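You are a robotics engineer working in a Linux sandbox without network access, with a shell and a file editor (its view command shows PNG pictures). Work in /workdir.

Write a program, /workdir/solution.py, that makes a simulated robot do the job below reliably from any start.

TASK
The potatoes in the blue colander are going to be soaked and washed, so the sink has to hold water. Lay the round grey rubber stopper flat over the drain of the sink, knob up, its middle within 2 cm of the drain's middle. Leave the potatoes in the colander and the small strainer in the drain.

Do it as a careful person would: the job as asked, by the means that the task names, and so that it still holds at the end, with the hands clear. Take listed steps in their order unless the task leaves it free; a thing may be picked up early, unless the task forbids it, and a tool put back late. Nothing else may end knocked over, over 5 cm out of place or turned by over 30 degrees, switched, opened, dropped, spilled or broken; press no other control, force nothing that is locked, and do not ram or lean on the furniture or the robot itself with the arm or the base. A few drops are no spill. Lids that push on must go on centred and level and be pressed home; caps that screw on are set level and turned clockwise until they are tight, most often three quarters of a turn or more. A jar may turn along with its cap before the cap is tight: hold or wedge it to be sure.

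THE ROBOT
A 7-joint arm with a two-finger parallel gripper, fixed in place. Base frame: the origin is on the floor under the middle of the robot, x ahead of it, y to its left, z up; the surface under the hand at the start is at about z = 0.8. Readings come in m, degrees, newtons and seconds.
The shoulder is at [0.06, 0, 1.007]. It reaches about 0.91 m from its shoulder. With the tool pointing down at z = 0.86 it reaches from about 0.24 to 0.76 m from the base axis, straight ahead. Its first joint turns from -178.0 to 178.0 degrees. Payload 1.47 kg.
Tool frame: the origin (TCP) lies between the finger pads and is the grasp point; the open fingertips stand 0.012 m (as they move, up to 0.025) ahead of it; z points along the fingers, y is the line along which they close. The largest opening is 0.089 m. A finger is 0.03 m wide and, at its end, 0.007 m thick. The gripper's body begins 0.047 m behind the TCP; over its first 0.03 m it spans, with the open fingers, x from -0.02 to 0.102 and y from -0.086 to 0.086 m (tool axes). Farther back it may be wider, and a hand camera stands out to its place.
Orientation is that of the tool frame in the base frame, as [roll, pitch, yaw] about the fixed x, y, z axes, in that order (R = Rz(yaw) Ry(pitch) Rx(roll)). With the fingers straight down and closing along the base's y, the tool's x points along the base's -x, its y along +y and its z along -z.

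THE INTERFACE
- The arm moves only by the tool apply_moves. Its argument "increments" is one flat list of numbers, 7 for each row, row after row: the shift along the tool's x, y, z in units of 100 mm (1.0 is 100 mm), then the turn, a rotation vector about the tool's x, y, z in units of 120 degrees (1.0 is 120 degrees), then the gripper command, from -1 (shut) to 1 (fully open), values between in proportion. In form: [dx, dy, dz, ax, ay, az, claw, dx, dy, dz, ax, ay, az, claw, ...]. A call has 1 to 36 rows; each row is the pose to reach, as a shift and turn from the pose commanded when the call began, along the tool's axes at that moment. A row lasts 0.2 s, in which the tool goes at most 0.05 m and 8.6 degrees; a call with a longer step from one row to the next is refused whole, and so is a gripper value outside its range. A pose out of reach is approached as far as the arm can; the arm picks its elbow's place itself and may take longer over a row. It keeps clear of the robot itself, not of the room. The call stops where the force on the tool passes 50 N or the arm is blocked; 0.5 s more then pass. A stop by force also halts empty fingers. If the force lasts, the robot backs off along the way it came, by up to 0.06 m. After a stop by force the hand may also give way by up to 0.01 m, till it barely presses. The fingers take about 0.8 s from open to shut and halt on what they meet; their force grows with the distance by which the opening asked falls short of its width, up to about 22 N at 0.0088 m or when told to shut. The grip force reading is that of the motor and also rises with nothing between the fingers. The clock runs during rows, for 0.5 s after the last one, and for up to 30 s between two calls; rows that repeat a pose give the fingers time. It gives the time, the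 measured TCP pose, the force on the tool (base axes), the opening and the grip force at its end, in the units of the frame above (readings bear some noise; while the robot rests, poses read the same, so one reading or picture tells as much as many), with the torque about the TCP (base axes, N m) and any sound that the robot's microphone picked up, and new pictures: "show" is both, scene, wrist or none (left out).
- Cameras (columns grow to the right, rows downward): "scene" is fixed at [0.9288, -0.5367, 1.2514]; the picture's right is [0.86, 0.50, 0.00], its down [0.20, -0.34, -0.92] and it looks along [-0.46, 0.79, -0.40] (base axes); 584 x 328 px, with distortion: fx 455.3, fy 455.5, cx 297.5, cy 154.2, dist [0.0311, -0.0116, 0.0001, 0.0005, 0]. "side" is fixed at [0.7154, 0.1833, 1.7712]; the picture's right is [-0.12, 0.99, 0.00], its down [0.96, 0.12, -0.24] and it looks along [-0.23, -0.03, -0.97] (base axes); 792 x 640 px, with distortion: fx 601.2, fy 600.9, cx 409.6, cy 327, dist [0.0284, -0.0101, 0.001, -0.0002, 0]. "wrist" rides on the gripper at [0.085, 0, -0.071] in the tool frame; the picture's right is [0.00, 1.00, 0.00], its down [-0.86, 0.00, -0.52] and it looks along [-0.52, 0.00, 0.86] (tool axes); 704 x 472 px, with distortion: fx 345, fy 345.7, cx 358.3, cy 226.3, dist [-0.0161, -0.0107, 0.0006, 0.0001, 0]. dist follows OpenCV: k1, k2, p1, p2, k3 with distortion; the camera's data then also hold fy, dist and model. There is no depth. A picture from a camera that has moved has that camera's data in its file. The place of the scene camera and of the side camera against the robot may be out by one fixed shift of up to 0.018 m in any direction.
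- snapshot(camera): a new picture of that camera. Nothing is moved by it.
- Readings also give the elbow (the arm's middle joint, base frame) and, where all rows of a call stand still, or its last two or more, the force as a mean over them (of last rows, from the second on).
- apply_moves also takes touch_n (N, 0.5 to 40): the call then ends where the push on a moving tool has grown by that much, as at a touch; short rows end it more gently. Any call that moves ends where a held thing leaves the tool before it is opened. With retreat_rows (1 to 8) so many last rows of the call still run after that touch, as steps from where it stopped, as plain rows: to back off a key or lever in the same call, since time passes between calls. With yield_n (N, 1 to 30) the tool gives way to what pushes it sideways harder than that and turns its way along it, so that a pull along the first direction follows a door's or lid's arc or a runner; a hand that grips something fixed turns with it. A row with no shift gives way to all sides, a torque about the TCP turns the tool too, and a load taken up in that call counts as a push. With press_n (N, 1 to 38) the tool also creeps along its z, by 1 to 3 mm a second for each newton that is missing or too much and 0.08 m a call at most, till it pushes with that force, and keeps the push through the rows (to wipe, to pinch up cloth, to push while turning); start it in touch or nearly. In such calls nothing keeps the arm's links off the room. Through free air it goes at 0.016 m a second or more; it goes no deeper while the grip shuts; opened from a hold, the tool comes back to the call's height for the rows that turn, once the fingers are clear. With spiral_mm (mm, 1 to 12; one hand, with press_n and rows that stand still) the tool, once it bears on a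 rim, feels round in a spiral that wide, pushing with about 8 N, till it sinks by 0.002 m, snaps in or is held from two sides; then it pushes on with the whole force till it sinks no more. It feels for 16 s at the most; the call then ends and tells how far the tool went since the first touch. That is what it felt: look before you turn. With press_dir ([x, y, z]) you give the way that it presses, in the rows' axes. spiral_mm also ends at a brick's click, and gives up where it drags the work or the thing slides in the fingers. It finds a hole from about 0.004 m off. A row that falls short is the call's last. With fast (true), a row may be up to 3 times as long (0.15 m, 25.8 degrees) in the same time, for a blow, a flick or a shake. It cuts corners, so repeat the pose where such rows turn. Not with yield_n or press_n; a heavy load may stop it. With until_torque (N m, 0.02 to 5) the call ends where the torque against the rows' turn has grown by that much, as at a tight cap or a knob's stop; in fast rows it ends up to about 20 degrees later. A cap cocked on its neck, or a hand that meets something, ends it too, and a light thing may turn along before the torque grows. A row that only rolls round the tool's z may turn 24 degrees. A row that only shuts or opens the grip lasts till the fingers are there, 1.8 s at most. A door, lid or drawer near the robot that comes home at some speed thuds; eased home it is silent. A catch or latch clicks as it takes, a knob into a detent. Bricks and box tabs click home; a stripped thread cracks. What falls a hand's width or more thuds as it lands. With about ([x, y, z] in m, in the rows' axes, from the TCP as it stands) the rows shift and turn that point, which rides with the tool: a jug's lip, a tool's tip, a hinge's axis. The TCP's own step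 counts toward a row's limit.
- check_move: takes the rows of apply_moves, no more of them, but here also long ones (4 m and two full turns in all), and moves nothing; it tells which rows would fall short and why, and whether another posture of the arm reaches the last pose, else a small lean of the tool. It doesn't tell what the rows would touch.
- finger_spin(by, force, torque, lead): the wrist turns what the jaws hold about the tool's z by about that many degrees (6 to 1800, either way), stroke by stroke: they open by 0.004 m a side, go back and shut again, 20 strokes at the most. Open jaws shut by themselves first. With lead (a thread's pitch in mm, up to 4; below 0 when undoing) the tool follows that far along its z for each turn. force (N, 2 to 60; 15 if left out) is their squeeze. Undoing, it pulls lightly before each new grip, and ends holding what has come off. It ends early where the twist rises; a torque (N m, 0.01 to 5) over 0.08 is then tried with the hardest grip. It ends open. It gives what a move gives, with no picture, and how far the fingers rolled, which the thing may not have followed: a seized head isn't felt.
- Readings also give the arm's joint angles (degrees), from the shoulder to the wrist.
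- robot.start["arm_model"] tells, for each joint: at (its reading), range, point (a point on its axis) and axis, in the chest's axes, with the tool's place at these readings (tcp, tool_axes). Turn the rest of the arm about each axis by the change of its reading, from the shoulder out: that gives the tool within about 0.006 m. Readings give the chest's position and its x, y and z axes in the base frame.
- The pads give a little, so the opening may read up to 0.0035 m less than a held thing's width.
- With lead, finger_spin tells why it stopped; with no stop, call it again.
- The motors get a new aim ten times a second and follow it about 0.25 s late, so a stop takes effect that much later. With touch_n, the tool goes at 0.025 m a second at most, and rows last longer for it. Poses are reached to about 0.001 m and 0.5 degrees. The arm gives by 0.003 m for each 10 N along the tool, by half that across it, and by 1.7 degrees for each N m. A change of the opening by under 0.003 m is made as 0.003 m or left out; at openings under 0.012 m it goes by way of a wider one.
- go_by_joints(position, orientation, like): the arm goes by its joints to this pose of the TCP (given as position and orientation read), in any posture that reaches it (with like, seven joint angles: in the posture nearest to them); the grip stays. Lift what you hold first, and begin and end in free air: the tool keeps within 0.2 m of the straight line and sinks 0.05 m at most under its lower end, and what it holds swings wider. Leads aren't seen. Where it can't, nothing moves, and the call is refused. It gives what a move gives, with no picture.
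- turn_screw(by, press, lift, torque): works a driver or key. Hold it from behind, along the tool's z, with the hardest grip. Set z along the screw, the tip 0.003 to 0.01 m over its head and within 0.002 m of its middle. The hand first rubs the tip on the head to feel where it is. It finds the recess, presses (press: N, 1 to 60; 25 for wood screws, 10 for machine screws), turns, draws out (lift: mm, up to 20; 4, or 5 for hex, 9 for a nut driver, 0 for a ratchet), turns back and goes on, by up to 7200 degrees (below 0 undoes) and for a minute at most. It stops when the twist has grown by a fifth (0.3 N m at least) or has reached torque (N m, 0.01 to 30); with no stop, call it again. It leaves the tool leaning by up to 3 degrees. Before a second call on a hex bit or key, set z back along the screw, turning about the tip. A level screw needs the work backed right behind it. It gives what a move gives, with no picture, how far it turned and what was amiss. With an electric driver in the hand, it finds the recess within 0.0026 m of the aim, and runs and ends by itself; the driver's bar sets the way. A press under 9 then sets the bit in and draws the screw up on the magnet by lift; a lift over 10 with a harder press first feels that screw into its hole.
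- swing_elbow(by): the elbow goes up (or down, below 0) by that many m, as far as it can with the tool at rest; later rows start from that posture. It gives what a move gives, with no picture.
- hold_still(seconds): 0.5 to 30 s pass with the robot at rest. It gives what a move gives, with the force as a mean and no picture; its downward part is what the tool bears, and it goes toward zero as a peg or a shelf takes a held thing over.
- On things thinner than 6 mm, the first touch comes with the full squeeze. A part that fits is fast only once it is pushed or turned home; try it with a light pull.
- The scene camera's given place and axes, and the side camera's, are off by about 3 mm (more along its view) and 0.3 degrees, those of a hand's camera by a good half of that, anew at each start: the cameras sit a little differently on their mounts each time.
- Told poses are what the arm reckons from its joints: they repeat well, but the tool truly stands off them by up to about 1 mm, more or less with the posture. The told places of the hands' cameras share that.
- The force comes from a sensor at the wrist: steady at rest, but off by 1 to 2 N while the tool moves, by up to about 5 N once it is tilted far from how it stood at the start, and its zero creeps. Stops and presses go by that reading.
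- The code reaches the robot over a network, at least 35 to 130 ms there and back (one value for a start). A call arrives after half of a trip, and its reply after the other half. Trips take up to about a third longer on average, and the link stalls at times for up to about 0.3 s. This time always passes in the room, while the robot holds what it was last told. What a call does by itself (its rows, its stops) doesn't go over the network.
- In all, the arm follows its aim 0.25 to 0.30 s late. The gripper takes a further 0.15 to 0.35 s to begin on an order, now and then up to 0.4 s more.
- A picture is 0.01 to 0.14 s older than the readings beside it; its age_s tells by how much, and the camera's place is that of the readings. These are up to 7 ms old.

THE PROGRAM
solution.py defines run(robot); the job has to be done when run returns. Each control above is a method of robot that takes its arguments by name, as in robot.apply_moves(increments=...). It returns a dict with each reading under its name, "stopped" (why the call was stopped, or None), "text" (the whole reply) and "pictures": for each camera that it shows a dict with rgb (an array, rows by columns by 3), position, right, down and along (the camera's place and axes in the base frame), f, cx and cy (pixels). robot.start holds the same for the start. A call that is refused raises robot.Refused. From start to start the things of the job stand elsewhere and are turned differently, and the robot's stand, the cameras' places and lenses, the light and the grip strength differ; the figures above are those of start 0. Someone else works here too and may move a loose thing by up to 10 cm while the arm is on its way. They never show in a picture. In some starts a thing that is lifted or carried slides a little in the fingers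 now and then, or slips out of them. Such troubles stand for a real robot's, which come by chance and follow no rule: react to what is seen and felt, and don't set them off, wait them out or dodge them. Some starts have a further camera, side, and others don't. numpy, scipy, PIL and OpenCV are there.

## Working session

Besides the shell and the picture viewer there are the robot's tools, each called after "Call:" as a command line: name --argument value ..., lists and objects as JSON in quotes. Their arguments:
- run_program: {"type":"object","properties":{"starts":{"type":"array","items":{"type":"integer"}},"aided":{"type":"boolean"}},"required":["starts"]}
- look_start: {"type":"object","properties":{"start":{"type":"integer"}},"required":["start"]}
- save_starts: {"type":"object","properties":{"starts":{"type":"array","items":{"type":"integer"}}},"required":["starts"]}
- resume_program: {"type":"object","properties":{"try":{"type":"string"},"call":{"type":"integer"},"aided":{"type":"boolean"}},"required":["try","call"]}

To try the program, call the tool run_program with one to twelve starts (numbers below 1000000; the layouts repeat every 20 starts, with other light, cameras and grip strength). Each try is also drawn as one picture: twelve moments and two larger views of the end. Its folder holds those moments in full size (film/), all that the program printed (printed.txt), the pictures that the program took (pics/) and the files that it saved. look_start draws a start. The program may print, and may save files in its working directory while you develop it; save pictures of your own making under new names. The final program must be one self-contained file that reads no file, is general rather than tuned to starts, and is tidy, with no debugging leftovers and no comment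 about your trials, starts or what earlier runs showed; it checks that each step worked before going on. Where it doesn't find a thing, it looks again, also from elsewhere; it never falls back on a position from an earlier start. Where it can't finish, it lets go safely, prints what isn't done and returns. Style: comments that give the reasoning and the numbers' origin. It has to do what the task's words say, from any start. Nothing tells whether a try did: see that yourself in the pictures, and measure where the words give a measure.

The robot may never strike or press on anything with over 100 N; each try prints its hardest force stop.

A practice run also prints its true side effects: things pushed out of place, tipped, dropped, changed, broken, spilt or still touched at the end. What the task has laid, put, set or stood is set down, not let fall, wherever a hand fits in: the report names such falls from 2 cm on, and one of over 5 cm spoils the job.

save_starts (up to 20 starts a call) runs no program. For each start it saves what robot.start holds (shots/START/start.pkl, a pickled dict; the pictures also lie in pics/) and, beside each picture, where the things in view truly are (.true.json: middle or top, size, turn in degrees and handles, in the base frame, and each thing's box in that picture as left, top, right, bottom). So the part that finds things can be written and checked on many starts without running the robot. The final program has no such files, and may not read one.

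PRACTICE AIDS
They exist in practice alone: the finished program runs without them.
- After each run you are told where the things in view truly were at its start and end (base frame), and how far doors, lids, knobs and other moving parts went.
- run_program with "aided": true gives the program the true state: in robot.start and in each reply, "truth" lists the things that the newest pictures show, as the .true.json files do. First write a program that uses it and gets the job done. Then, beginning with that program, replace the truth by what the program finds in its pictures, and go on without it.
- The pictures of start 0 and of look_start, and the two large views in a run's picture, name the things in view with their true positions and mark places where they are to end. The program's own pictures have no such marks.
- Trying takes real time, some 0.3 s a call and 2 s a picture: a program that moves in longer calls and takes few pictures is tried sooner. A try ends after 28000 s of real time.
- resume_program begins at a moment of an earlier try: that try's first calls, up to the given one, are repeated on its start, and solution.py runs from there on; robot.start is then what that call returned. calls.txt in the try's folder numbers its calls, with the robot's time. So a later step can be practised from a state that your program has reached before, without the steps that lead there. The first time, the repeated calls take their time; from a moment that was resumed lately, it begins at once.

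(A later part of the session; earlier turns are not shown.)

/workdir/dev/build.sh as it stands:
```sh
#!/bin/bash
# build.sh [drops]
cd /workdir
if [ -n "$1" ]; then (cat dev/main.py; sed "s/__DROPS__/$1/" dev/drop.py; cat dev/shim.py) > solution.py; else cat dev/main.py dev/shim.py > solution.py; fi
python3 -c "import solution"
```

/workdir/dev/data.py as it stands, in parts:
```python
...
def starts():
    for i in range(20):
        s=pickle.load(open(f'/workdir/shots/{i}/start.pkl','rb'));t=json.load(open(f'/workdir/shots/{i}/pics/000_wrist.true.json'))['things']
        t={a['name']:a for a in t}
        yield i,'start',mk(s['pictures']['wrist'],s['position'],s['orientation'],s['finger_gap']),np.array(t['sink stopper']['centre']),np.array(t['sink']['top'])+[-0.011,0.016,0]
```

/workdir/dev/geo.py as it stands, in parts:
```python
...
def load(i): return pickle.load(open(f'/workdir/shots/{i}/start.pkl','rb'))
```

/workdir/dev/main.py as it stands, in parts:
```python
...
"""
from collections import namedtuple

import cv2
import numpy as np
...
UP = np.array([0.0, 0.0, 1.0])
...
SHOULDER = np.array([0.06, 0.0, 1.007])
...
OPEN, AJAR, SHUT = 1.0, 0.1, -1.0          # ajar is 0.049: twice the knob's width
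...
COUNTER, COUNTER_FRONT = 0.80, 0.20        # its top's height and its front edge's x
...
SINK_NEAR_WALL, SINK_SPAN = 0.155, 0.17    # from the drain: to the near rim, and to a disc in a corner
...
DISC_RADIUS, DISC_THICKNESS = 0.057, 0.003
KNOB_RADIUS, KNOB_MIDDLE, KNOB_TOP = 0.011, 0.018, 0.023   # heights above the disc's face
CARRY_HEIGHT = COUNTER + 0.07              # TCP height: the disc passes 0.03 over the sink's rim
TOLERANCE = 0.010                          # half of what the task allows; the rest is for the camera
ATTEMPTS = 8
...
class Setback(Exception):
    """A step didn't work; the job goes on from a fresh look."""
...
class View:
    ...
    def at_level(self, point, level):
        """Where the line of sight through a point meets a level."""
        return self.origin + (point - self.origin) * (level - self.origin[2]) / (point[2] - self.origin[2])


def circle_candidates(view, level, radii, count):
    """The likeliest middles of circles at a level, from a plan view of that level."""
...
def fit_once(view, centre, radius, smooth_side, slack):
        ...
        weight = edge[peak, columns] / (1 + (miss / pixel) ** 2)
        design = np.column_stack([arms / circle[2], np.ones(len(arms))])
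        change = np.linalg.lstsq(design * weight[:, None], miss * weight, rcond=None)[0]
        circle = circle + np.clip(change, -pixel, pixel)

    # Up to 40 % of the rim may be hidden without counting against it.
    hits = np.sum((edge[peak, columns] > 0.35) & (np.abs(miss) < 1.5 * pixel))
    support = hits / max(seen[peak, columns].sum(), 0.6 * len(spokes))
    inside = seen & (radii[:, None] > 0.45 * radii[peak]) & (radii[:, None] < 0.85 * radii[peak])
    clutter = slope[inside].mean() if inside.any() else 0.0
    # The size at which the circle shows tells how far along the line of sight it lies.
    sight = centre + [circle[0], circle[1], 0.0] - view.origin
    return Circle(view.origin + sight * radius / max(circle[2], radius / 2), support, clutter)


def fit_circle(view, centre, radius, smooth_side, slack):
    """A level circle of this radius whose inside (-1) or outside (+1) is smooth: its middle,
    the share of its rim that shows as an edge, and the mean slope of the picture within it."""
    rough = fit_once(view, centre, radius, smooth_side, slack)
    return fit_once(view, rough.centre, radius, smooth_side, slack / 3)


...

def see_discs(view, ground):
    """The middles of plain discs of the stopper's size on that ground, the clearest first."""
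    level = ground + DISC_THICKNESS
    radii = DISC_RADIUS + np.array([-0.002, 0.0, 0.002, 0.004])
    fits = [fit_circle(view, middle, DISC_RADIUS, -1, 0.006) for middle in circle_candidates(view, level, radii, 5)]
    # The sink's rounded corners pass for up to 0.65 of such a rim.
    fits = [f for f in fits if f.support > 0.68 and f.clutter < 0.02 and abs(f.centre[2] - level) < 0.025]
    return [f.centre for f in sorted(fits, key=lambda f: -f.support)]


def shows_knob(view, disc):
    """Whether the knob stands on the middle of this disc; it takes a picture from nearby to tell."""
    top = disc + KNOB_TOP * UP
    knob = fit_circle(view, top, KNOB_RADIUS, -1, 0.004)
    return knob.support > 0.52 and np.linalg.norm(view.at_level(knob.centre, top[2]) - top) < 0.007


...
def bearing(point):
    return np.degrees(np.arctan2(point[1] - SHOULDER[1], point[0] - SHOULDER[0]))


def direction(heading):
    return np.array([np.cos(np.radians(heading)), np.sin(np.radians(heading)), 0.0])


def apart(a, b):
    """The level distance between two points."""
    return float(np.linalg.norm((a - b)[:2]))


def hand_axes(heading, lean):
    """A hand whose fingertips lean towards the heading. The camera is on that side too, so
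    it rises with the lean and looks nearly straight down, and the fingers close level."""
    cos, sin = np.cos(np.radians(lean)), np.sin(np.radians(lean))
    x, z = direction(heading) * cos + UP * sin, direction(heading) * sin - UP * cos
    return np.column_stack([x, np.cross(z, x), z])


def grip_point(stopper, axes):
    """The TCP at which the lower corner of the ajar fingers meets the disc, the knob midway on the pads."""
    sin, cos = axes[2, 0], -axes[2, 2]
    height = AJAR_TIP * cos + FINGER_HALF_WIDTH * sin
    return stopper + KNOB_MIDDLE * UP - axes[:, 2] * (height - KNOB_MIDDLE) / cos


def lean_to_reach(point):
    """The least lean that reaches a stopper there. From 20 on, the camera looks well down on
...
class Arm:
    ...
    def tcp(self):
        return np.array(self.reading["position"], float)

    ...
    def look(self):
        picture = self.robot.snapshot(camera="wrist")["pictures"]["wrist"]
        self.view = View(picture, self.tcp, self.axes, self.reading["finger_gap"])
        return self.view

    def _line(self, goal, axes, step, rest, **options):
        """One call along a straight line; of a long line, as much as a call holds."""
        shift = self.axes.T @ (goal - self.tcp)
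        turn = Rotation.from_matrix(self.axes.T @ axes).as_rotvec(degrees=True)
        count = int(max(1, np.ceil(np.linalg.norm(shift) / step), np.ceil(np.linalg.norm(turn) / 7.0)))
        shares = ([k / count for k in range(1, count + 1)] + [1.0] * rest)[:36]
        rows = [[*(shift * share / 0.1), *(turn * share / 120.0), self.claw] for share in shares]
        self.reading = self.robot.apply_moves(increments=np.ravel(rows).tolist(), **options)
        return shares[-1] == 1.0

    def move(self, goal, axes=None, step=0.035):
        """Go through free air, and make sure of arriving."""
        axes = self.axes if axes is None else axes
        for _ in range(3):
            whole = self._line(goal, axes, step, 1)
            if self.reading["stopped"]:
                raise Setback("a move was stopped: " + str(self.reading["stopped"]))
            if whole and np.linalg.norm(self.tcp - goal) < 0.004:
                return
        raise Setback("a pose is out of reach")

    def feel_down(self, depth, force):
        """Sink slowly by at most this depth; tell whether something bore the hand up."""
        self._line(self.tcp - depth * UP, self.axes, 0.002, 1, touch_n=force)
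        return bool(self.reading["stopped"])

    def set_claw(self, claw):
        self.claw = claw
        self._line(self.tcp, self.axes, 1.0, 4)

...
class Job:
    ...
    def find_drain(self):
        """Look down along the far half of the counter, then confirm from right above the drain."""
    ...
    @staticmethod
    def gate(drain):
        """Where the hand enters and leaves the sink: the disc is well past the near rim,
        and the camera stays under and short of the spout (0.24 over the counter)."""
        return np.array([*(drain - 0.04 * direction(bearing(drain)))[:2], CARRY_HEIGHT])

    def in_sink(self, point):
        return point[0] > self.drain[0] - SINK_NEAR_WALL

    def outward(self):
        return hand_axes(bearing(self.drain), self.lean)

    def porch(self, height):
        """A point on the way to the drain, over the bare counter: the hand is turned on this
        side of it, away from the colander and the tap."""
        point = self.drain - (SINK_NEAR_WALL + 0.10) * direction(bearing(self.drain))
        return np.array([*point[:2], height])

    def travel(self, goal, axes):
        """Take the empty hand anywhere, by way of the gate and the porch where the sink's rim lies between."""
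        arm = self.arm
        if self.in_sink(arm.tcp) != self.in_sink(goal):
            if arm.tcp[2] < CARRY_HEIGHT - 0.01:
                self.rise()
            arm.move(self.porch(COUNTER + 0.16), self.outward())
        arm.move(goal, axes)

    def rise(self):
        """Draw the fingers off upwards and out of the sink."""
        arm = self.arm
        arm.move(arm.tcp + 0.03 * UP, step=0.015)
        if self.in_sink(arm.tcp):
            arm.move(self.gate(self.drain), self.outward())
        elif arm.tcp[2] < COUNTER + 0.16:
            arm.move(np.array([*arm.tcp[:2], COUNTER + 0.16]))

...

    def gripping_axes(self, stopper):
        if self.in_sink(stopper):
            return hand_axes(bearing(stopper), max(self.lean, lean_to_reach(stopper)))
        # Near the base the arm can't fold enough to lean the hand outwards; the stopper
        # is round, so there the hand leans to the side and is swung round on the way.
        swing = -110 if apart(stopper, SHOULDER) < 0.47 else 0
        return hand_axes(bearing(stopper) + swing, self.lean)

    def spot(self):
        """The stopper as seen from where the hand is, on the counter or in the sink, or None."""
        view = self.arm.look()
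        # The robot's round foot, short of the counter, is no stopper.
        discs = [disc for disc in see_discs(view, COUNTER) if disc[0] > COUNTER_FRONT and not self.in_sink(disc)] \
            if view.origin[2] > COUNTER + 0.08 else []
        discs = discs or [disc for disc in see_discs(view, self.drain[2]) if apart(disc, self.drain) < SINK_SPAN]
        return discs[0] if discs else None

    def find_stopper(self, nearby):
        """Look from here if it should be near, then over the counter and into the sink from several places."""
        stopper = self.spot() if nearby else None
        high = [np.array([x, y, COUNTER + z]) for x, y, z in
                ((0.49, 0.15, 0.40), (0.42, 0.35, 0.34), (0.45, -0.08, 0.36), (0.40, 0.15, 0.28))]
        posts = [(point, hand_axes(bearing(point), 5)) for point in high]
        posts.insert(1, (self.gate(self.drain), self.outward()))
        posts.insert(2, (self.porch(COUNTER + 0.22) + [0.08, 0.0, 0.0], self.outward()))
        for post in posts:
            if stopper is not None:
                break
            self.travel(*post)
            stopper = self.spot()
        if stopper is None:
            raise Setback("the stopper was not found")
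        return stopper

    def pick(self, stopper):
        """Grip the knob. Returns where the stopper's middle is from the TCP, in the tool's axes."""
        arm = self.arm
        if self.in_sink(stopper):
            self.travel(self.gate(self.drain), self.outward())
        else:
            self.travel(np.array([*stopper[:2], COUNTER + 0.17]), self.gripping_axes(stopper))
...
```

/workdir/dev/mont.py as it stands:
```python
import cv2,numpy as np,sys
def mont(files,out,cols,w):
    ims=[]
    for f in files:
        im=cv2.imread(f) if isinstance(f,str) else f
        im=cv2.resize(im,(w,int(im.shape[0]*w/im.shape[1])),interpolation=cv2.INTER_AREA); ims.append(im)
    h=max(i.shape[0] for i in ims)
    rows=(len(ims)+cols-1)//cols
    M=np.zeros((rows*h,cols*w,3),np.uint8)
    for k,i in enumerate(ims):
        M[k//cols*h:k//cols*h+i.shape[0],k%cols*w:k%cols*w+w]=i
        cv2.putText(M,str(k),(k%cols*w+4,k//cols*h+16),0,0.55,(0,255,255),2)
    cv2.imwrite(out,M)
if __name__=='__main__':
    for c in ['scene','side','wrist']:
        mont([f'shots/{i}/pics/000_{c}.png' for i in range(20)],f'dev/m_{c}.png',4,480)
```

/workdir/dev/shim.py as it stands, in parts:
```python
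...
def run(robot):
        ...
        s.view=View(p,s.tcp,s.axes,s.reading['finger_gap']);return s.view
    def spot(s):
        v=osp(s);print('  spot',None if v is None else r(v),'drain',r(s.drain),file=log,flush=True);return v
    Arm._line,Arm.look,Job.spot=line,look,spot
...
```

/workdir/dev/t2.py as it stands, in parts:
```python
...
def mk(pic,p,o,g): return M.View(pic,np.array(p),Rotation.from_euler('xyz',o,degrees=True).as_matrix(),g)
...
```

```bash
cd /workdir/dev; cat > sheet.py <<'E'
import pickle,cv2,sys
from mont import mont
sh=pickle.load(open(f'/workdir/runs/{sys.argv[1]}/shots.pkl','rb'))
ks=[int(k) for k in sys.argv[2:]] or range(len(sh))
mont([cv2.cvtColor(sh[k][1]['rgb'],cv2.COLOR_RGB2BGR) for k in ks],'m.png',3,520)
E
python3 sheet.py 006_start37 4 5 6 7 8 9
```

```text
(no output)
```

View /workdir/dev/m.png

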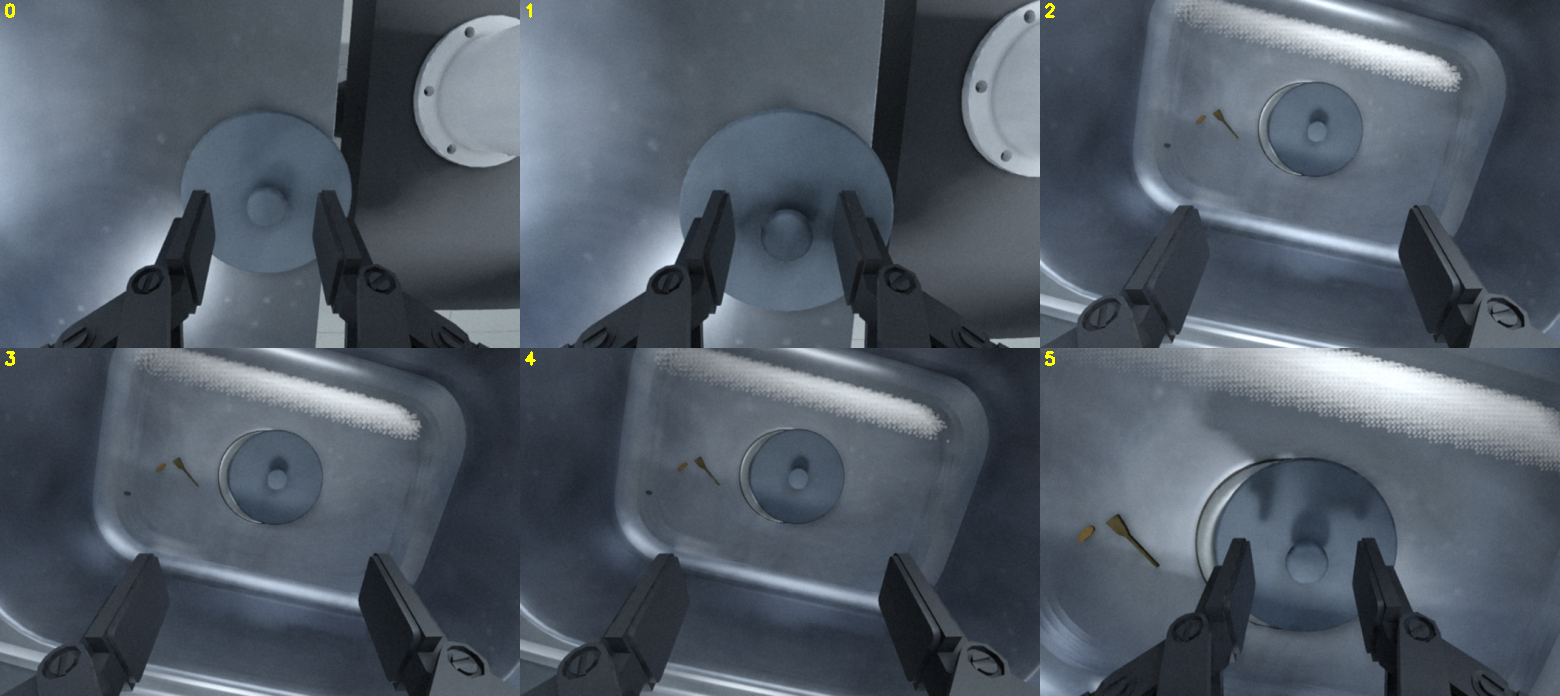

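```bash
cd /workdir; grep -E "^t(29|31|35|38|40|43|46|48|49|72) " runs/006_start37/log.txt | sed 's/.*F \[/F [/' | cut -c1-120; sed -n 14,24p runs/006_start37/calls.txt | cut -c1-400; ls runs/006_start37/film runs/006_start37/pics | head -60; grep -h "^t.*touch_n': 4" runs/006*/log.txt | cut -c1-150
```

```text
F [-0.3, 0.3, 0.4] gap 0.0168 q [0, -44, 46, 170, 16, 56, 111]  
F [-0.1, 0.0, -0.7] gap 0.0179 q [1, -50, 41, 167, 14, 65, 109]  
F [0.5, 0.2, -0.1] gap 0.016 q [-14, 6, 27, 135, -8, 19, 6]  
F [0.1, 0.4, -0.4] gap 0.0157 q [0, 44, 18, 78, -19, 40, 10]  
F [0.3, 0.3, 0.1] gap 0.0157 q [6, 69, 14, 59, -20, 34, 10]  
F [-0.5, -0.9, 7.1] gap 0.0196 q [5, 71, 14, 58, -20, 33, 9] {'touch_n': 4.0} stopped in row 10: the force on the tool c
F [0.2, 0.3, 0.5] gap 0.0487 q [5, 70, 14, 58, -20, 33, 9]  
F [0.3, 0.5, 0.7] gap 0.0487 q [5, 67, 14, 60, -20, 35, 9]  
F [0.5, 0.5, 0.5] gap 0.0487 q [5, 66, 14, 61, -20, 34, 9]  
F [0.4, 0.6, 0.7] gap 0.016 q [7, 73, 12, 57, -18, 32, 9] {'touch_n': 4.0} stopped in row 16: the force on the tool chan
14 22.7 s apply_moves
15 25.1 s apply_moves
16 26.2 s apply_moves
17 26.4 s snapshot
18 28.8 s apply_moves
19 30.6 s apply_moves
20 34.8 s apply_moves
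21 37.8 s apply_moves
22 40.5 s apply_moves
23 43.2 s apply_moves
24 46.3 s apply_moves
runs/006_start37/film:
00_0s.png
01_7s.png
02_19s.png
03_25s.png
04_31s.png
05_38s.png
06_49s.png
07_55s.png
08_61s.png
09_67s.png
10_80s.png
11_80s.png

runs/006_start37/pics:
000_scene.json
000_scene.png
000_side.json
000_side.png
000_wrist.json
000_wrist.png
005_wrist.json
005_wrist.png
007_wrist.json
007_wrist.png
011_wrist.json
011_wrist.png
014_wrist.json
014_wrist.png
016_wrist.json
016_wrist.png
021_wrist.json
021_wrist.png
037_wrist.json
037_wrist.png
038_wrist.json
038_wrist.png
041_wrist.json
041_wrist.png
043_wrist.json
043_wrist.png
048_wrist.json
048_wrist.png
060_wrist.json
060_wrist.png
t42 mv [0.7995, 0.1744, 0.6622] [0.8002, 0.1746, 0.6851] F [0.3, -0.1, 0.0] gap 0.0164 q [12, 71, 2, 60, -3, 29, 2] {'touch_n': 4.0} stopped in row 14
t53 mv [0.8011, 0.1786, 0.6668] [0.8015, 0.1789, 0.6846] F [-0.3, -0.2, 0.4] gap 0.0155 q [10, 72, 7, 58, -11, 31, 5] {'touch_n': 4.0} stopped in row 
t40 mv [0.8039, 0.1758, 0.6652] [0.8043, 0.1756, 0.6848] F [0.3, 0.4, -0.2] gap 0.0164 q [17, 72, -6, 57, 10, 31, -5] {'touch_n': 4.0} stopped in row 
t43 mv [0.7991, 0.1752, 0.6669] [0.8, 0.1751, 0.685] F [0.1, 0.5, 0.0] gap 0.0163 q [3, 73, 18, 59, -28, 32, 14] {'touch_n': 4.0} stopped in row 16: t
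t43 mv [0.7998, 0.1764, 0.6666] [0.8007, 0.1765, 0.685] F [-0.1, 0.2, 0.3] gap 0.0161 q [14, 71, -1, 60, 1, 29, -1] {'touch_n': 4.0} stopped in row 17
t42 mv [0.8014, 0.2241, 0.6668] [0.8019, 0.2242, 0.6889] F [-0.2, -0.3, 0.4] gap 0.0156 q [19, 75, -4, 51, 4, 35, -2] {'touch_n': 4.0} stopped in row 
t44 mv [0.8012, 0.1751, 0.6625] [0.8016, 0.1746, 0.6921] F [-0.2, -0.2, 0.7] gap 0.0156 q [12, 70, 3, 59, -4, 31, 2] {'touch_n': 4.0} stopped in row 1
t42 mv [0.8007, 0.1268, 0.6624] [0.8008, 0.1271, 0.6851] F [-0.3, 0.0, 0.3] gap 0.0164 q [2, 69, 12, 64, -19, 28, 10] {'touch_n': 4.0} stopped in row 
t45 mv [0.8038, 0.1785, 0.6605] [0.8037, 0.1782, 0.6848] F [-0.1, 0.2, 0.5] gap 0.0163 q [11, 72, 5, 57, -7, 31, 3] {'touch_n': 4.0} stopped in row 13
t40 mv [0.8015, 0.2755, 0.6667] [0.8025, 0.2753, 0.6859] F [-0.1, -0.1, 0.5] gap 0.0157 q [23, 79, -6, 45, 9, 33, -4] {'touch_n': 4.0} stopped in row 
t42 mv [0.8028, 0.1766, 0.6659] [0.8032, 0.1768, 0.6881] F [0.0, 0.2, -0.3] gap 0.0158 q [12, 71, 3, 58, -4, 31, 2] {'touch_n': 4.0} stopped in row 15
t43 mv [0.8033, 0.1785, 0.6653] [0.8058, 0.1774, 0.7038] F [-0.5, -0.9, 7.1] gap 0.0196 q [5, 71, 14, 58, -20, 33, 9] {'touch_n': 4.0} stopped in row 
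t72 mv [0.8027, 0.1781, 0.6655] [0.8025, 0.1785, 0.6849] F [0.4, 0.6, 0.7] gap 0.016 q [7, 73, 12, 57, -18, 32, 9] {'touch_n': 4.0} stopped in row 16:
```

```bash
cd /workdir; cat > solution.py <<'E'
import numpy as np,cv2
def run(robot):
    for cam in ('wrist',):
        x=robot.snapshot(camera=cam);t=x['truth'];t=t['things'] if isinstance(t,dict) else t
        print(x['position'] if 'position' in x else '',[(a['centre'],a['tilt'],a.get('size')) for a in t if a['name']=='sink stopper'])
        cv2.imwrite('w.png',x['pictures']['wrist']['rgb'][...,::-1])
    from scipy.spatial.transform import Rotation as R
    r=robot.start
    for k in range(12):
        A=R.from_euler('xyz',r['orientation'],degrees=True).as_matrix()
        r=robot.apply_moves(increments=[*(A.T@[0,0,-0.002]*10),0,0,0,-1],show='wrist')
        t=r['truth'];t=t['things'] if isinstance(t,dict) else t
        print(r['position'],r['contact_force'],r['finger_gap'],[(a['centre'],a['tilt']) for a in t if a['name']=='sink stopper'])
        if r['contact_force'][2]>12: break
E
```

```text
(no output)
```

Call:
resume_program --try "006_start37" --call 22 --aided true

```text
start 37: the program ran to its end; ended at 50 s after 11 calls; force stops 0; side effects: sink plug is still touched; picture: runs/007_start37/film.png
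truly, at the start (base frame, m): sink stopper middle [0.248, 0.079, 0.813], turned -178.0 degrees; sink top [0.811, 0.164, 0.65], turned -90.0 degrees; potato middle [0.611, -0.187, 0.831], turned -90.0 degrees; potato middle [0.584, -0.27, 0.827], turned -90.0 degrees; blue colander middle [0.651, -0.246, 0.86], turned -90.0 degrees; potato middle [0.702, -0.186, 0.826], turned -89.0 degrees; potato middle [0.654, -0.322, 0.83], turned -90.0 degrees; potato middle [0.722, -0.273, 0.832], turned -90.0 degrees
truly, at the end (base frame, m): sink stopper middle [0.806, 0.176, 0.676], turned -73.0 degrees; sink top [0.811, 0.164, 0.65], turned -90.0 degrees; strainer bail middle [0.825, 0.177, 0.638], turned to -0.0 degrees (shut 0.0, open 180.0); carrot scrap middle [0.804, 0.176, 0.622], turned -163.0 degrees; onion scrap middle [0.807, 0.159, 0.622], turned -167.0 degrees; potato peel middle [0.799, 0.195, 0.622], turned -163.0 degrees; leek scrap middle [0.803, 0.178, 0.619], turned 128.0 degrees; onion scrap middle [0.819, 0.188, 0.619], turned 122.0 degrees; potato peel middle [0.79, 0.165, 0.619], turned 125.0 degrees; garlic scrap middle [0.804, 0.176, 0.616], turned 62.0 degrees; potato peel middle [0.819, 0.167, 0.616], turned 57.0 degrees; onion scrap middle [0.789, 0.185, 0.616], turned 59.0 degrees; leek scrap middle [0.806, 0.177, 0.613], turned -9.0 degrees; drain strainer middle [0.804, 0.177, 0.619], turned -90.0 degrees; chilli stalk middle [0.789, 0.271, 0.651], turned -128.0 degrees; potato peel middle [0.788, 0.303, 0.651], turned -40.0 degrees
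truly, parts that move: tap spout turns from -35 (shut) to 35 (open) degrees: 0 at the start, 0 to 0 on the way, 0 at the end; tap lever turns from 0 (shut) to 28 (open) degrees: 0 at the start, 0 to 0 on the way, 0 at the end; mixer ring turns from 60 (shut) to -30 (open) degrees: 12 at the start, 12 to 12 on the way, 12 at the end; strainer bail turns from 0 (shut) to 180 (open) degrees: -0 at the start, -0 to -0 on the way, -0 at the end
 [([0.803, 0.177, 0.686], 13, [0.116, 0.116, 0.027])]
[0.8031, 0.1784, 0.7074] [0.4, 0.4, -0.1] 0.0157 [([0.803, 0.177, 0.683], 13)]
[0.8031, 0.1787, 0.7055] [0.2, 0.5, -0.1] 0.0157 [([0.803, 0.177, 0.681], 13)]
[0.8033, 0.1786, 0.7042] [0.4, 0.6, 0.0] 0.0157 [([0.803, 0.177, 0.68], 13)]
[0.8031, 0.1784, 0.7016] [0.3, 0.5, -0.1] 0.0157 [([0.803, 0.177, 0.678], 13)]
[0.803, 0.1785, 0.6998] [0.3, 0.7, 0.0] 0.0157 [([0.803, 0.177, 0.676], 13)]
[0.8036, 0.1784, 0.6989] [-0.3, 0.1, 1.9] 0.0157 [([0.803, 0.177, 0.675], 13)]
[0.804, 0.1784, 0.6983] [0.2, 0.1, 3.9] 0.0157 [([0.803, 0.177, 0.674], 13)]
[0.8049, 0.1777, 0.7005] [-0.4, 0.1, 7.8] 0.0188 [([0.804, 0.176, 0.676], 13)]
[0.806, 0.1784, 0.7017] [-1.0, -1.0, 11.4] 0.0221 [([0.805, 0.177, 0.678], 14)]
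[0.8063, 0.1774, 0.6999] [-0.8, -2.1, 12.6] 0.0204 [([0.806, 0.176, 0.676], 12)]
```

```bash
cd /workdir/dev; cat > t4.py <<'E'
import pickle,sys,numpy as np,cv2
import main as M
from t2 import mk
sh=pickle.load(open(f'/workdir/runs/{sys.argv[1]}/shots.pkl','rb'))
for k in sys.argv[3:]:
    tag,pic,tr,p,o,g=sh[int(k)];v=mk(pic,p,o,g);level=float(sys.argv[2])+0.003
    for m in M.circle_candidates(v,level,M.DISC_RADIUS+np.array([-0.002,0,0.002,0.004]),5):
        d=M.fit_circle(v,m,M.DISC_RADIUS,-1,0.006);print(k,np.round(m,3),np.round(d.centre,4),round(d.support,2),round(d.clutter,4))
E
python3 t4.py 006_start15 0.8 4 7; python3 sheet.py 006_start15 3 4 7
```

```text
4 [0.311 0.055 0.803] [0.3119 0.0558 0.8023] 0.68 0.0028
4 [0.155 0.081 0.803] [0.1353 0.0934 0.7862] 0.3 0.0046
4 [0.339 0.033 0.803] [0.3436 0.0349 0.7876] 0.13 0.0067
4 [0.469 0.017 0.803] [0.4636 0.0161 0.8101] 0.16 0.003
4 [0.403 0.115 0.803] [0.3967 0.1082 0.8029] 0.46 0.0036
7 [0.312 0.054 0.803] [0.3122 0.0561 0.8024] 0.8 0.0028
7 [0.338 0.032 0.803] [0.3459 0.0336 0.7804] 0.31 0.0062
7 [0.154 0.082 0.803] [0.1317 0.0986 0.7815] 0.35 0.0047
7 [0.468 0.016 0.803] [0.4628 0.0168 0.8088] 0.25 0.0031
7 [0.15  0.014 0.803] [0.1346 0.0129 0.7865] 0.39 0.0178
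```

View /workdir/dev/m.png

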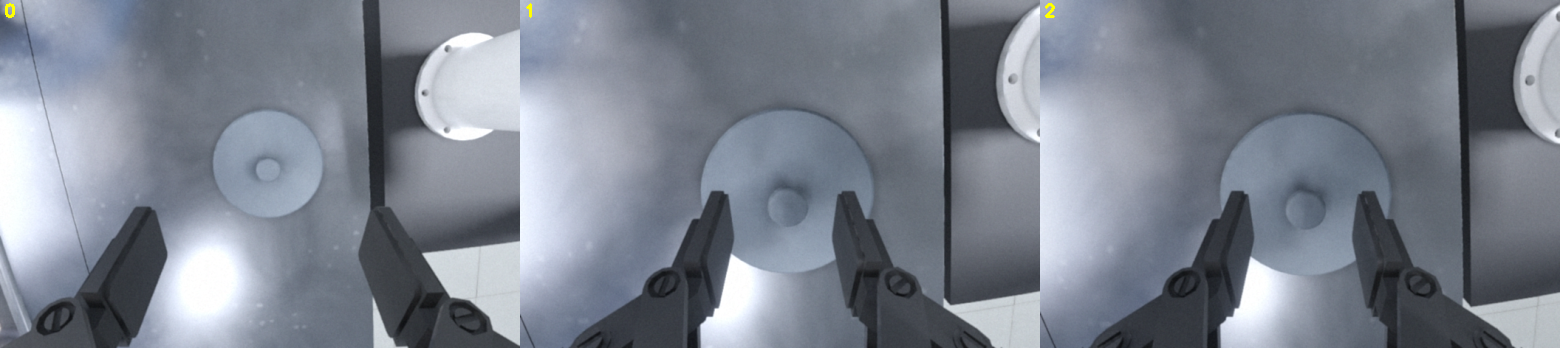

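```bash
cd /workdir/dev; cat > t5.py <<'E'
import pickle,glob,sys,numpy as np,cv2,re
from t2 import mk
import main as M
src=open('main.py').read()
src=src.replace("    inside = seen &","    global DBG;DBG=(edge[peak,columns],miss/pixel,seen[peak,columns])\n    inside = seen &")
G={};exec(src,G)
sh=pickle.load(open('/workdir/runs/006_start15/shots.pkl','rb'))
tag,pic,tr,p,o,g=sh[4];v=mk(pic,p,o,g)
print(G['fit_circle'](v,np.array([0.311,0.055,0.803]),0.057,-1,0.006))
np.set_printoptions(linewidth=200,suppress=True)
e,m,s=G['DBG'];print(np.round(e[s],1));print(np.round(m[s],1))
E
python3 t5.py
```

```text
Circle(centre=array([0.31168211, 0.05396448, 0.80494273]), support=np.float64(0.82), clutter=np.float32(0.002688149))
[1.  1.  1.  1.  1.  1.  0.8 1.  1.  1.  1.  1.  1.  1.  1.  0.9 0.9 0.  0.  0.2 0.6 0.7 0.7 0.7 0.8 0.6 0.7 0.6 0.5 0.5 0.4 0.1 0.  0.  0.  0.6 0.8 1.  1.  1.  1.  1.  1.  1.  1.  1.  1.  1.  1.
 0.3]
[-0.3 -0.4  0.  -0.1  0.3  0.2  0.6 -1.6 -0.7  0.1 -0.1  0.3  0.6  0.2 -0.4 -0.5 -0.1 -2.1 -2.2  0.8  0.3  0.3  0.3  0.4 -0.1  0.5  0.1  0.1  0.3 -0.1 -0.   0.6  0.8  1.9 -1.9 -0.7 -0.6 -0.4 -0.2
 -0.   0.1 -0.2 -0.   0.2  0.3 -0.   0.1  0.2  0.4 -0. ]
```

```bash
cd /workdir/dev; python3 - <<'E'
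s=open('main.py').read()
def rep(a,b):
    global s
    assert s.count(a)==1,(s.count(a),a)
    s=s.replace(a,b)
a=s.index('def see_discs');b=s.index('def shows_knob')
s=s[:a]+'''def see_discs(view, ground, expected):
    """The middles of plain discs of the stopper's size on that ground, the clearest first."""
    level = ground + DISC_THICKNESS
    radii = DISC_RADIUS + np.array([-0.002, 0.0, 0.002, 0.004])
    discs = []
    for middle in circle_candidates(view, level, radii, 5):
        disc = fit_circle(view, middle, DISC_RADIUS, -1, 0.006)
        # The sink's round corners pass for nearly two thirds of such a rim. Where the stopper
        # is expected less will do, since from nearby its edge shows double.
        needed = 0.55 if expected is not None and apart(disc.centre, expected) < 0.02 else 0.68
        if disc.support > needed and disc.clutter < 0.02 and abs(disc.centre[2] - level) < 0.025:
            discs.append(disc)
    return [disc.centre for disc in sorted(discs, key=lambda disc: -disc.support)]


'''+s[b:]
rep('''    def move(self, goal, axes=None, step=0.035):
        """Go through free air, and make sure of arriving."""''','''    def move(self, goal, axes=None, step=0.035, **options):
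        """Go through free air, and make sure of arriving."""''')
rep('whole = self._line(goal, axes, step, 1)','whole = self._line(goal, axes, step, 1, **options)')
rep('''        self.reading = self.robot.apply_moves(increments=np.ravel(rows).tolist(), **options)
''','''        try:
            self.reading = self.robot.apply_moves(increments=np.ravel(rows).tolist(), **options)
        except self.robot.Refused as refusal:
            raise Setback(f"a move was refused: {refusal}") from refusal
''')
rep('''    def gate(drain):
        """Where the hand enters and leaves the sink: the disc is well past the near rim,
        and the camera stays under and short of the spout (0.24 over the counter)."""
        return np.array([*(drain - 0.04 * direction(bearing(drain)))[:2], CARRY_HEIGHT])

    def in_sink(self, point):
''','''    def gate(point):
        """Where the hand enters the sink for a point on its floor: the camera looks down on the
        point, and stays under and short of the spout (0.24 over the counter)."""
        return np.array([*(point - 0.04 * direction(bearing(point)))[:2], CARRY_HEIGHT])

    def past_rim(self, point):
''')
rep('if self.in_sink(arm.tcp) != self.in_sink(goal):','if self.past_rim(arm.tcp) != self.past_rim(goal):')
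rep('''        if self.in_sink(arm.tcp):
            arm.move(self.gate(self.drain), self.outward())''','''        if self.past_rim(arm.tcp):
            arm.move(self.gate(self.drain), self.outward())''')
rep('''def hand_axes(heading, lean):''','''def in_sink(point):
    return point[2] < COUNTER - 0.03


def hand_axes(heading, lean):''')
a=s.index('    def gripping_axes')
s=s[:a]+'''    def gripping_axes(self, stopper):
        if in_sink(stopper):
            return hand_axes(bearing(stopper), max(self.lean, lean_to_reach(stopper)))
        # Near the base the arm can't fold enough to lean the hand outwards; the stopper
        # is round, so there the hand leans to the side and is swung round on the way.
        swing = -110 if apart(stopper, SHOULDER) < 0.47 else 0
        return hand_axes(bearing(stopper) + swing, self.lean)

    def spot(self, expected=None):
        """The middle of the stopper's upper face in a new picture, on the counter or in the sink, or None."""
        view = self.arm.look()
        if view.origin[2] > COUNTER + 0.08:
            for disc in see_discs(view, COUNTER, expected):
                if disc[0] > COUNTER_FRONT:   # the robot's round foot, short of the counter, is no stopper
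                    return disc
        for disc in see_discs(view, self.drain[2], expected):
            if apart(disc, self.drain) < SINK_SPAN:
                return disc
        return None

    def sight(self, expected):
        stopper = self.spot(expected)
        if stopper is None:
            raise Setback("the stopper is out of sight")
        return stopper

    def find_stopper(self, nearby):
        """Look from here if it should be near, then over the counter and into the sink from several places."""
        stopper = self.spot() if nearby else None
        high = [np.array([x, y, COUNTER + z]) for x, y, z in
                ((0.49, 0.15, 0.40), (0.42, 0.35, 0.34), (0.45, -0.08, 0.36), (0.40, 0.15, 0.28))]
        posts = [(point, hand_axes(bearing(point), 5)) for point in high]
        posts.insert(1, (self.gate(self.drain), self.outward()))
        posts.insert(2, (self.porch(COUNTER + 0.22) + [0.08, 0.0, 0.0], self.outward()))
        for post in posts:
            if stopper is not None:
                break
            self.travel(*post)
            stopper = self.spot()
        if stopper is None:
            raise Setback("the stopper was not found lying flat")
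        return stopper

    def pick(self, stopper):
        """Grip the knob. Returns where the stopper's middle is from the TCP, in the tool's axes."""
        arm = self.arm
        above = self.gate(stopper) if in_sink(stopper) else np.array([*stopper[:2], COUNTER + 0.17])
        self.travel(above, self.gripping_axes(stopper))
        stopper = self.sight(stopper)
        if not shows_knob(arm.view, stopper):
            raise Setback("the stopper doesn't show its knob")
        axes = self.gripping_axes(stopper)

        # Hover with the fingertips over the knob until the stopper is seen where it was aimed for.
        # It may lie close to a wall or the colander, so the hand stops at a touch.
        arm.claw = AJAR
        for _ in range(5):
            arm.move(grip_point(stopper, axes) + (KNOB_TOP + 0.017) * UP, axes, touch_n=10.0)
            aimed, stopper = stopper, self.sight(stopper)
            if apart(stopper, aimed) < 0.004:
                break
        else:
            raise Setback("the stopper didn't lie still")

        arm.move(grip_point(stopper, axes) + 0.014 * UP, axes, step=0.015, touch_n=10.0)
        touched = arm.feel_down(0.026, 3.0)
        if not touched or arm.tcp[2] > grip_point(stopper, axes)[2] + 0.011:
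            raise Setback("the fingers didn't come down on the disc")
        # Shutting pushes the fingertips 0.002 further out; they should stay just off the disc.
        arm.move(arm.tcp + 0.003 * UP)
        aimed, stopper = stopper, self.sight(stopper)
        if apart(stopper, aimed) > 0.007:
            raise Setback("the knob isn't between the fingers")
        arm.set_claw(SHUT)
        if not arm.holding:
            raise Setback("the fingers missed the knob")
        # The fingers draw the knob into their middle.
        return arm.axes.T @ (stopper - arm.tcp) * [1, 0, 1]

    def carry(self, goal, axes=None, step=0.02):
        self.arm.move(goal, axes, step)
        if not self.arm.holding:
            raise Setback("the stopper slipped out")

    def lay(self, offset):
        """Carry the stopper low to the drain, set it down by touch and let go."""
        arm = self.arm
        axes = hand_axes(bearing(self.drain), np.degrees(np.arcsin(arm.axes[2, 0])))
        # This much room under the disc is enough even if it has tilted by 35 degrees in the fingers.
        room = 0.035
        if in_sink(arm.tcp):
            self.carry(arm.tcp + room * UP, step=0.01)
        else:
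            self.carry(np.array([*arm.tcp[:2], max(CARRY_HEIGHT, arm.tcp[2] + 0.02)]), step=0.01)
            self.carry(self.porch(CARRY_HEIGHT), axes)
            self.carry(self.gate(self.drain), axes)
        seat = self.drain + DISC_THICKNESS * UP - axes @ offset
        self.carry(seat + room * UP, axes)
        touched = arm.feel_down(room + 0.02, 4.0)
        if not arm.holding:
            raise Setback("the stopper slipped out")
        if not touched:
            raise Setback("the stopper met no floor")
        # A disc that touches early stands on its edge and will topple: it has to be laid anew.
        askew = arm.tcp[2] > seat[2] + 0.02
        self.let_go()
        if askew:
            raise Setback("the stopper hung askew")

    def let_go(self):
        """The fingers open fully only once they are clear of the sink's walls."""
        self.arm.set_claw(AJAR)
        self.rise()
        self.arm.set_claw(OPEN)

    def check(self):
        """Make sure by a picture that the stopper lies flat on the drain, knob up."""
        stopper = self.sight(self.drain)
        miss, height = apart(stopper, self.drain), stopper[2] - DISC_THICKNESS - self.drain[2]
        if miss > TOLERANCE:
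            raise Setback(f"the stopper lies {miss * 1000:.0f} mm off the drain's middle")
        # From 0.3 away, the disc's size gives its height to about 0.008.
        if abs(height) > 0.015 or not shows_knob(self.arm.view, stopper):
            raise Setback("the stopper doesn't lie flat with its knob up")
        print(f"The stopper lies on the drain, {miss * 1000:.0f} mm off its middle.")

    def recover(self):
        """After a setback: set down what is held, and lift the open hand clear."""
        arm = self.arm
        with suppress(Setback):
            # Four such steps reach from the carrying height to the sink's floor.
            for _ in range(4):
                if not arm.holding or arm.feel_down(0.06, 4.0):
                    break
            if arm.claw != OPEN:
                self.let_go()


def run(robot):
    job = Job(robot)
    for attempt in range(ATTEMPTS):
        try:
            if job.drain is None:
                job.find_drain()
            job.lay(job.pick(job.find_stopper(nearby=attempt > 0)))
            job.check()
            return
        except Setback as setback:
            print("Setback:", setback)
            job.recover()
    print("Not done: the stopper was not seen lying over the drain, so the sink won't hold water.")
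'''
rep('from collections import namedtuple\n','from collections import namedtuple\nfrom contextlib import suppress\n')
open('main.py','w').write(s)
s=open('shim.py').read()
s=s.replace("def spot(s):\n        v=osp(s);","def spot(s,e=None):\n        v=osp(s,e);")
open('shim.py','w').write(s)
s=open('drop.py').read()
s=s.replace("self.in_sink(arm.tcp)","in_sink(arm.tcp)")
open('drop.py','w').write(s)
E
./build.sh; python3 -m pyflakes main.py 2>/dev/null; grep -n "in_sink\|past_rim" main.py
```

```text
227:def in_sink(point):
365:    def past_rim(self, point):
380:        if self.past_rim(arm.tcp) != self.past_rim(goal):
390:        if self.past_rim(arm.tcp):
398:        if in_sink(stopper):
443:        above = self.gate(stopper) if in_sink(stopper) else np.array([*stopper[:2], COUNTER + 0.17])
487:        if in_sink(arm.tcp):
```

```bash
cd /workdir/dev; python3 - <<'E'
s=open('main.py').read()
def rep(a,b):
    global s
    assert s.count(a)==1,(s.count(a),a)
    s=s.replace(a,b)
rep('''        if not shows_knob(arm.view, stopper):
            raise Setback("the stopper doesn't show its knob")
''','')
rep('''            raise Setback("the stopper didn't lie still")
''','''            raise Setback("the stopper didn't lie still")
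        if not shows_knob(arm.view, stopper):
            raise Setback("the stopper doesn't lie knob up")
''')
rep('''        stopper = self.spot(expected)
        if stopper is None:
            raise Setback("the stopper is out of sight")
''','''        """The stopper anew; it may have been moved by up to 0.1 since it was last seen."""
        stopper = self.spot(expected)
        if stopper is None or np.linalg.norm(stopper - expected) > 0.12:
            raise Setback("the stopper isn't seen where it should be")
''')
open('main.py','w').write(s)
E
cat > t6.py <<'E'
import pickle,glob,re,numpy as np,main as M
from t2 import mk
from multiprocessing import Pool
def work(d):
    L=open(d+'/log.txt').read();sh=pickle.load(open(d+'/shots.pkl','rb'));out=[]
    for k,c in re.findall(r'look (\d+) .*\n  spot (\[[^]]*\])',L):
        tag,pic,tr,p,o,g=sh[int(k)];v=mk(pic,p,o,g);c=np.array(eval(c))
        top=c+M.KNOB_TOP*M.UP;kn=M.fit_circle(v,top,M.KNOB_RADIUS,-1,0.004);di=M.fit_circle(v,c,M.DISC_RADIUS,-1,0.006)
        out.append((d[-11:],k,np.linalg.norm(v.origin-c),c[2]<0.7,kn.support,np.linalg.norm(v.at_level(kn.centre,top[2])-top),di.support,M.apart(c,np.array(p))))
    return out
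import sys
R=sum(Pool(2).map(work,sorted(glob.glob(sys.argv[1]))),[])
for name,f in (('far',lambda r:r[2]>0.38),('above',lambda r:0.23<r[2]<0.38 and not r[3]),('gate',lambda r:0.23<r[2]<0.38 and r[3]),('hover',lambda r:0.155<r[2]<0.23 and r[7]<0.012),('down',lambda r:r[2]<0.155)):
    T=np.array([r[4:7] for r in R if f(r)]);print(name,len(T),'knob',np.round(np.sort(T[:,0])[:4],2),'askew',np.round(np.sort(T[:,1])[-3:],4),'disc',np.round(np.sort(T[:,2])[:4],2))
E
python3 t6.py '/workdir/runs/00[46]_*'
```

```text
far 20 knob [0.79 0.82 0.83 0.83] askew [0.0026 0.0028 0.0035] disc [0.86 0.89 0.89 0.9 ]
above 28 knob [0.83 0.86 0.88 0.9 ] askew [0.0012 0.0014 0.0022] disc [0.78 0.81 0.85 0.85]
gate 23 knob [0.93 0.94 0.99 1.  ] askew [0.0015 0.0017 0.0022] disc [0.76 0.81 0.83 0.85]
hover 23 knob [0.65 0.72 0.72 0.76] askew [0.0016 0.0017 0.0029] disc [0.8  0.82 0.82 0.84]
down 22 knob [0.65 0.65 0.65 0.67] askew [0.0014 0.0015 0.0018] disc [0.86 0.88 0.88 0.9 ]
```

```bash
cd /workdir/dev; python3 - <<'E'
s=open('main.py').read()
def rep(a,b):
    global s
    assert s.count(a)==1,(s.count(a),a)
    s=s.replace(a,b)
rep('''        stopper = self.sight(stopper)
        axes = self.gripping_axes(stopper)
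''','''        stopper = self.sight(stopper)
        knob_up = shows_knob(arm.view, stopper)
        axes = self.gripping_axes(stopper)
''')
rep('''        if not shows_knob(arm.view, stopper):
            raise Setback("the stopper doesn't lie knob up")''','''        if not (knob_up or shows_knob(arm.view, stopper)):
            raise Setback("the stopper doesn't lie knob up")''')
open('main.py','w').write(s)
import pickle
for i in (2,4,8): print(i,pickle.load(open(f'/workdir/shots/{i}/start.pkl','rb'))['position'])
E

```

```text
2 [0.5078, -0.0861, 1.0307]
4 [0.409, 0.1775, 1.1053]
8 [0.4298, 0.0861, 1.0804]
```

```bash
cd /workdir/dev; ./build.sh '{0:[0.60,0.615,0.75],0.51:[0.59,0.61,0.76,0.735],0.41:[0.58,0.605,0.62]}'
```

```text
(no output)
```

Call:
run_program --starts '[2,4,8]' --aided true

```text
start 2: the program ran to its end; ended at 189 s after 109 calls; force stops 0; side effects: sink plug was dropped, not set down; sink stopper was let fall 13 cm into its place; picture: runs/008_start2/film.png
truly, at the start (base frame, m): sink stopper middle [0.303, 0.112, 0.813], turned 86.0 degrees; sink top [0.811, 0.164, 0.65], turned -90.0 degrees; potato middle [0.611, -0.187, 0.831], turned -90.0 degrees; blue colander middle [0.651, -0.246, 0.86], turned -90.0 degrees; potato middle [0.584, -0.27, 0.827], turned -90.0 degrees; potato middle [0.702, -0.186, 0.826], turned -89.0 degrees; potato middle [0.654, -0.322, 0.83], turned -90.0 degrees; potato middle [0.722, -0.273, 0.832], turned -90.0 degrees
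truly, at the end (base frame, m): sink stopper middle [0.804, 0.179, 0.663], turned -168.0 degrees; sink top [0.811, 0.164, 0.65], turned -90.0 degrees; tap lever middle [0.915, 0.327, 0.852], turned to 0.0 degrees (shut 0.0, open 28.0); mixer ring middle [0.924, 0.341, 0.843], turned to 12.0 degrees (shut 60.0, open -30.0); chilli stalk middle [0.789, 0.271, 0.651], turned -128.0 degrees; potato peel middle [0.788, 0.303, 0.651], turned -40.0 degrees; drain strainer middle [0.804, 0.177, 0.619], turned -90.0 degrees; herb scrap middle [0.747, 0.339, 0.651], turned -80.0 degrees; tap spout middle [0.926, 0.342, 1.039], turned to 0.0 degrees (shut -35.0, open 35.0); scouring sponge middle [1.04, 0.095, 0.815]; dish soap jug middle [1.073, 0.252, 0.928], turned -87.0 degrees; glass oil jug middle [1.051, -0.041, 0.884], turned -78.0 degrees; potato middle [0.702, -0.186, 0.826], turned -89.0 degrees; jug top middle [1.029, -0.046, 0.942], turned -78.0 degrees; left oil jug flap middle [1.059, -0.04, 0.999], turned to -0.0 degrees (shut 0.0, open 70.0); potato middle [0.611, -0.187, 0.831], turned -90.0 degrees
truly, parts that move: tap spout turns from -35 (shut) to 35 (open) degrees: 0 at the start, 0 to 0 on the way, 0 at the end; tap lever turns from 0 (shut) to 28 (open) degrees: 0 at the start, 0 to 0 on the way, 0 at the end; mixer ring turns from 60 (shut) to -30 (open) degrees: 12 at the start, 12 to 12 on the way, 12 at the end; strainer bail turns from 0 (shut) to 180 (open) degrees: -0 at the start, -0 to -0 on the way, -0 at the end; left oil jug flap turns from 0 (shut) to 70 (open) degrees: -0 at the start, -0 to -0 on the way, -0 at the end
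drop 0.59 [([0.611, 0.132, 0.817], 3)]
Setback: test drop
drop 0.61 [([0.62, 0.132, 0.817], 4)]
Setback: test drop
drop 0.76 [([0.764, 0.157, 0.663], 0)]
Setback: test drop
drop 0.735 [([0.871, 0.166, 0.663], 0)]
Setback: test drop
The stopper lies on the drain, 3 mm off its middle.

start 4: the program ran to its end; ended at 148 s after 88 calls; force stops 0; side effects: none; picture: runs/008_start4/film.png
truly, at the start (base frame, m): sink stopper middle [0.339, 0.048, 0.813], turned 3.0 degrees; sink top [0.811, 0.114, 0.65], turned -90.0 degrees
truly, at the end (base frame, m): sink stopper middle [0.804, 0.129, 0.663], turned 108.0 degrees; sink top [0.811, 0.114, 0.65], turned -90.0 degrees; tap lever middle [0.915, 0.277, 0.852], turned to 0.0 degrees (shut 0.0, open 28.0); mixer ring middle [0.924, 0.291, 0.843], turned to 12.0 degrees (shut 60.0, open -30.0); strainer bail middle [0.825, 0.127, 0.638], turned to -0.0 degrees (shut 0.0, open 180.0); chilli stalk middle [0.789, 0.221, 0.651], turned -128.0 degrees; onion scrap middle [0.807, 0.109, 0.622], turned -167.0 degrees; leek scrap middle [0.803, 0.128, 0.619], turned 128.0 degrees; potato peel middle [0.788, 0.253, 0.651], turned -40.0 degrees; onion scrap middle [0.819, 0.138, 0.619], turned 122.0 degrees; potato peel middle [0.819, 0.117, 0.616], turned 57.0 degrees; drain strainer middle [0.804, 0.127, 0.619], turned -90.0 degrees; herb scrap middle [0.747, 0.289, 0.651], turned -80.0 degrees; tap spout middle [0.926, 0.292, 1.039], turned to 0.0 degrees (shut -35.0, open 35.0); scouring sponge middle [1.04, 0.045, 0.815]; dish soap jug middle [1.072, 0.202, 0.928], turned -87.0 degrees
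truly, parts that move: tap spout turns from -35 (shut) to 35 (open) degrees: 0 at the start, 0 to 0 on the way, 0 at the end; tap lever turns from 0 (shut) to 28 (open) degrees: 0 at the start, 0 to 0 on the way, 0 at the end; mixer ring turns from 60 (shut) to -30 (open) degrees: 12 at the start, 12 to 12 on the way, 12 at the end; strainer bail turns from 0 (shut) to 180 (open) degrees: -0 at the start, -0 to -0 on the way, -0 at the end
Setback: a move was stopped: stopped in row 17: the held thing left the tool; the commanded pose is now the measured one
drop 0.605 [([0.586, 0.093, 0.816], 3)]
Setback: test drop
drop 0.62 [([0.618, 0.098, 0.817], 4)]
Setback: test drop
The stopper lies on the drain, 1 mm off its middle.

start 8: the program ran to its end; ended at 284 s after 185 calls; force stops 0; side effects: sink plug was dropped, not set down; sink plug doesn't lie flat; sink stopper was let fall 15 cm into its place; picture: runs/008_start8/film.png
truly, at the start (base frame, m): sink stopper middle [0.46, 0.253, 0.813], turned 180.0 degrees; sink top [0.811, 0.264, 0.65], turned -90.0 degrees; potato middle [0.611, -0.087, 0.831], turned -90.0 degrees; blue colander middle [0.651, -0.146, 0.86], turned -90.0 degrees; potato middle [0.584, -0.17, 0.827], turned -90.0 degrees; potato middle [0.702, -0.086, 0.826], turned -89.0 degrees
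truly, at the end (base frame, m): sink stopper middle [0.733, 0.267, 0.664], turned 99.0 degrees; sink top [0.811, 0.264, 0.65], turned -90.0 degrees; potato middle [0.611, -0.087, 0.831], turned -90.0 degrees; blue colander middle [0.651, -0.146, 0.86], turned -90.0 degrees; potato middle [0.584, -0.17, 0.827], turned -90.0 degrees
truly, parts that move: tap spout turns from -35 (shut) to 35 (open) degrees: 0 at the start, 0 to 0 on the way, 0 at the end; tap lever turns from 0 (shut) to 28 (open) degrees: 0 at the start, 0 to 0 on the way, 0 at the end; mixer ring turns from 60 (shut) to -30 (open) degrees: 12 at the start, 12 to 12 on the way, 12 at the end; strainer bail turns from 0 (shut) to 180 (open) degrees: -0 at the start, -0 to -0 on the way, -0 at the end
drop 0.6 [([0.607, 0.205, 0.817], 3)]
Setback: test drop
drop 0.615 [([0.638, 0.215, 0.818], 0)]
Setback: test drop
drop 0.75 [([0.733, 0.267, 0.664], 168)]
Setback: test drop
Setback: the stopper was not found lying flat
Setback: the stopper was not found lying flat
Setback: the stopper was not found lying flat
Setback: the stopper was not found lying flat
Setback: the stopper was not found lying flat
Setback: the stopper was not found lying flat
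Setback: the stopper was not found lying flat
Not done: the stopper was not seen lying over the drain, so the sink won't hold water.
```

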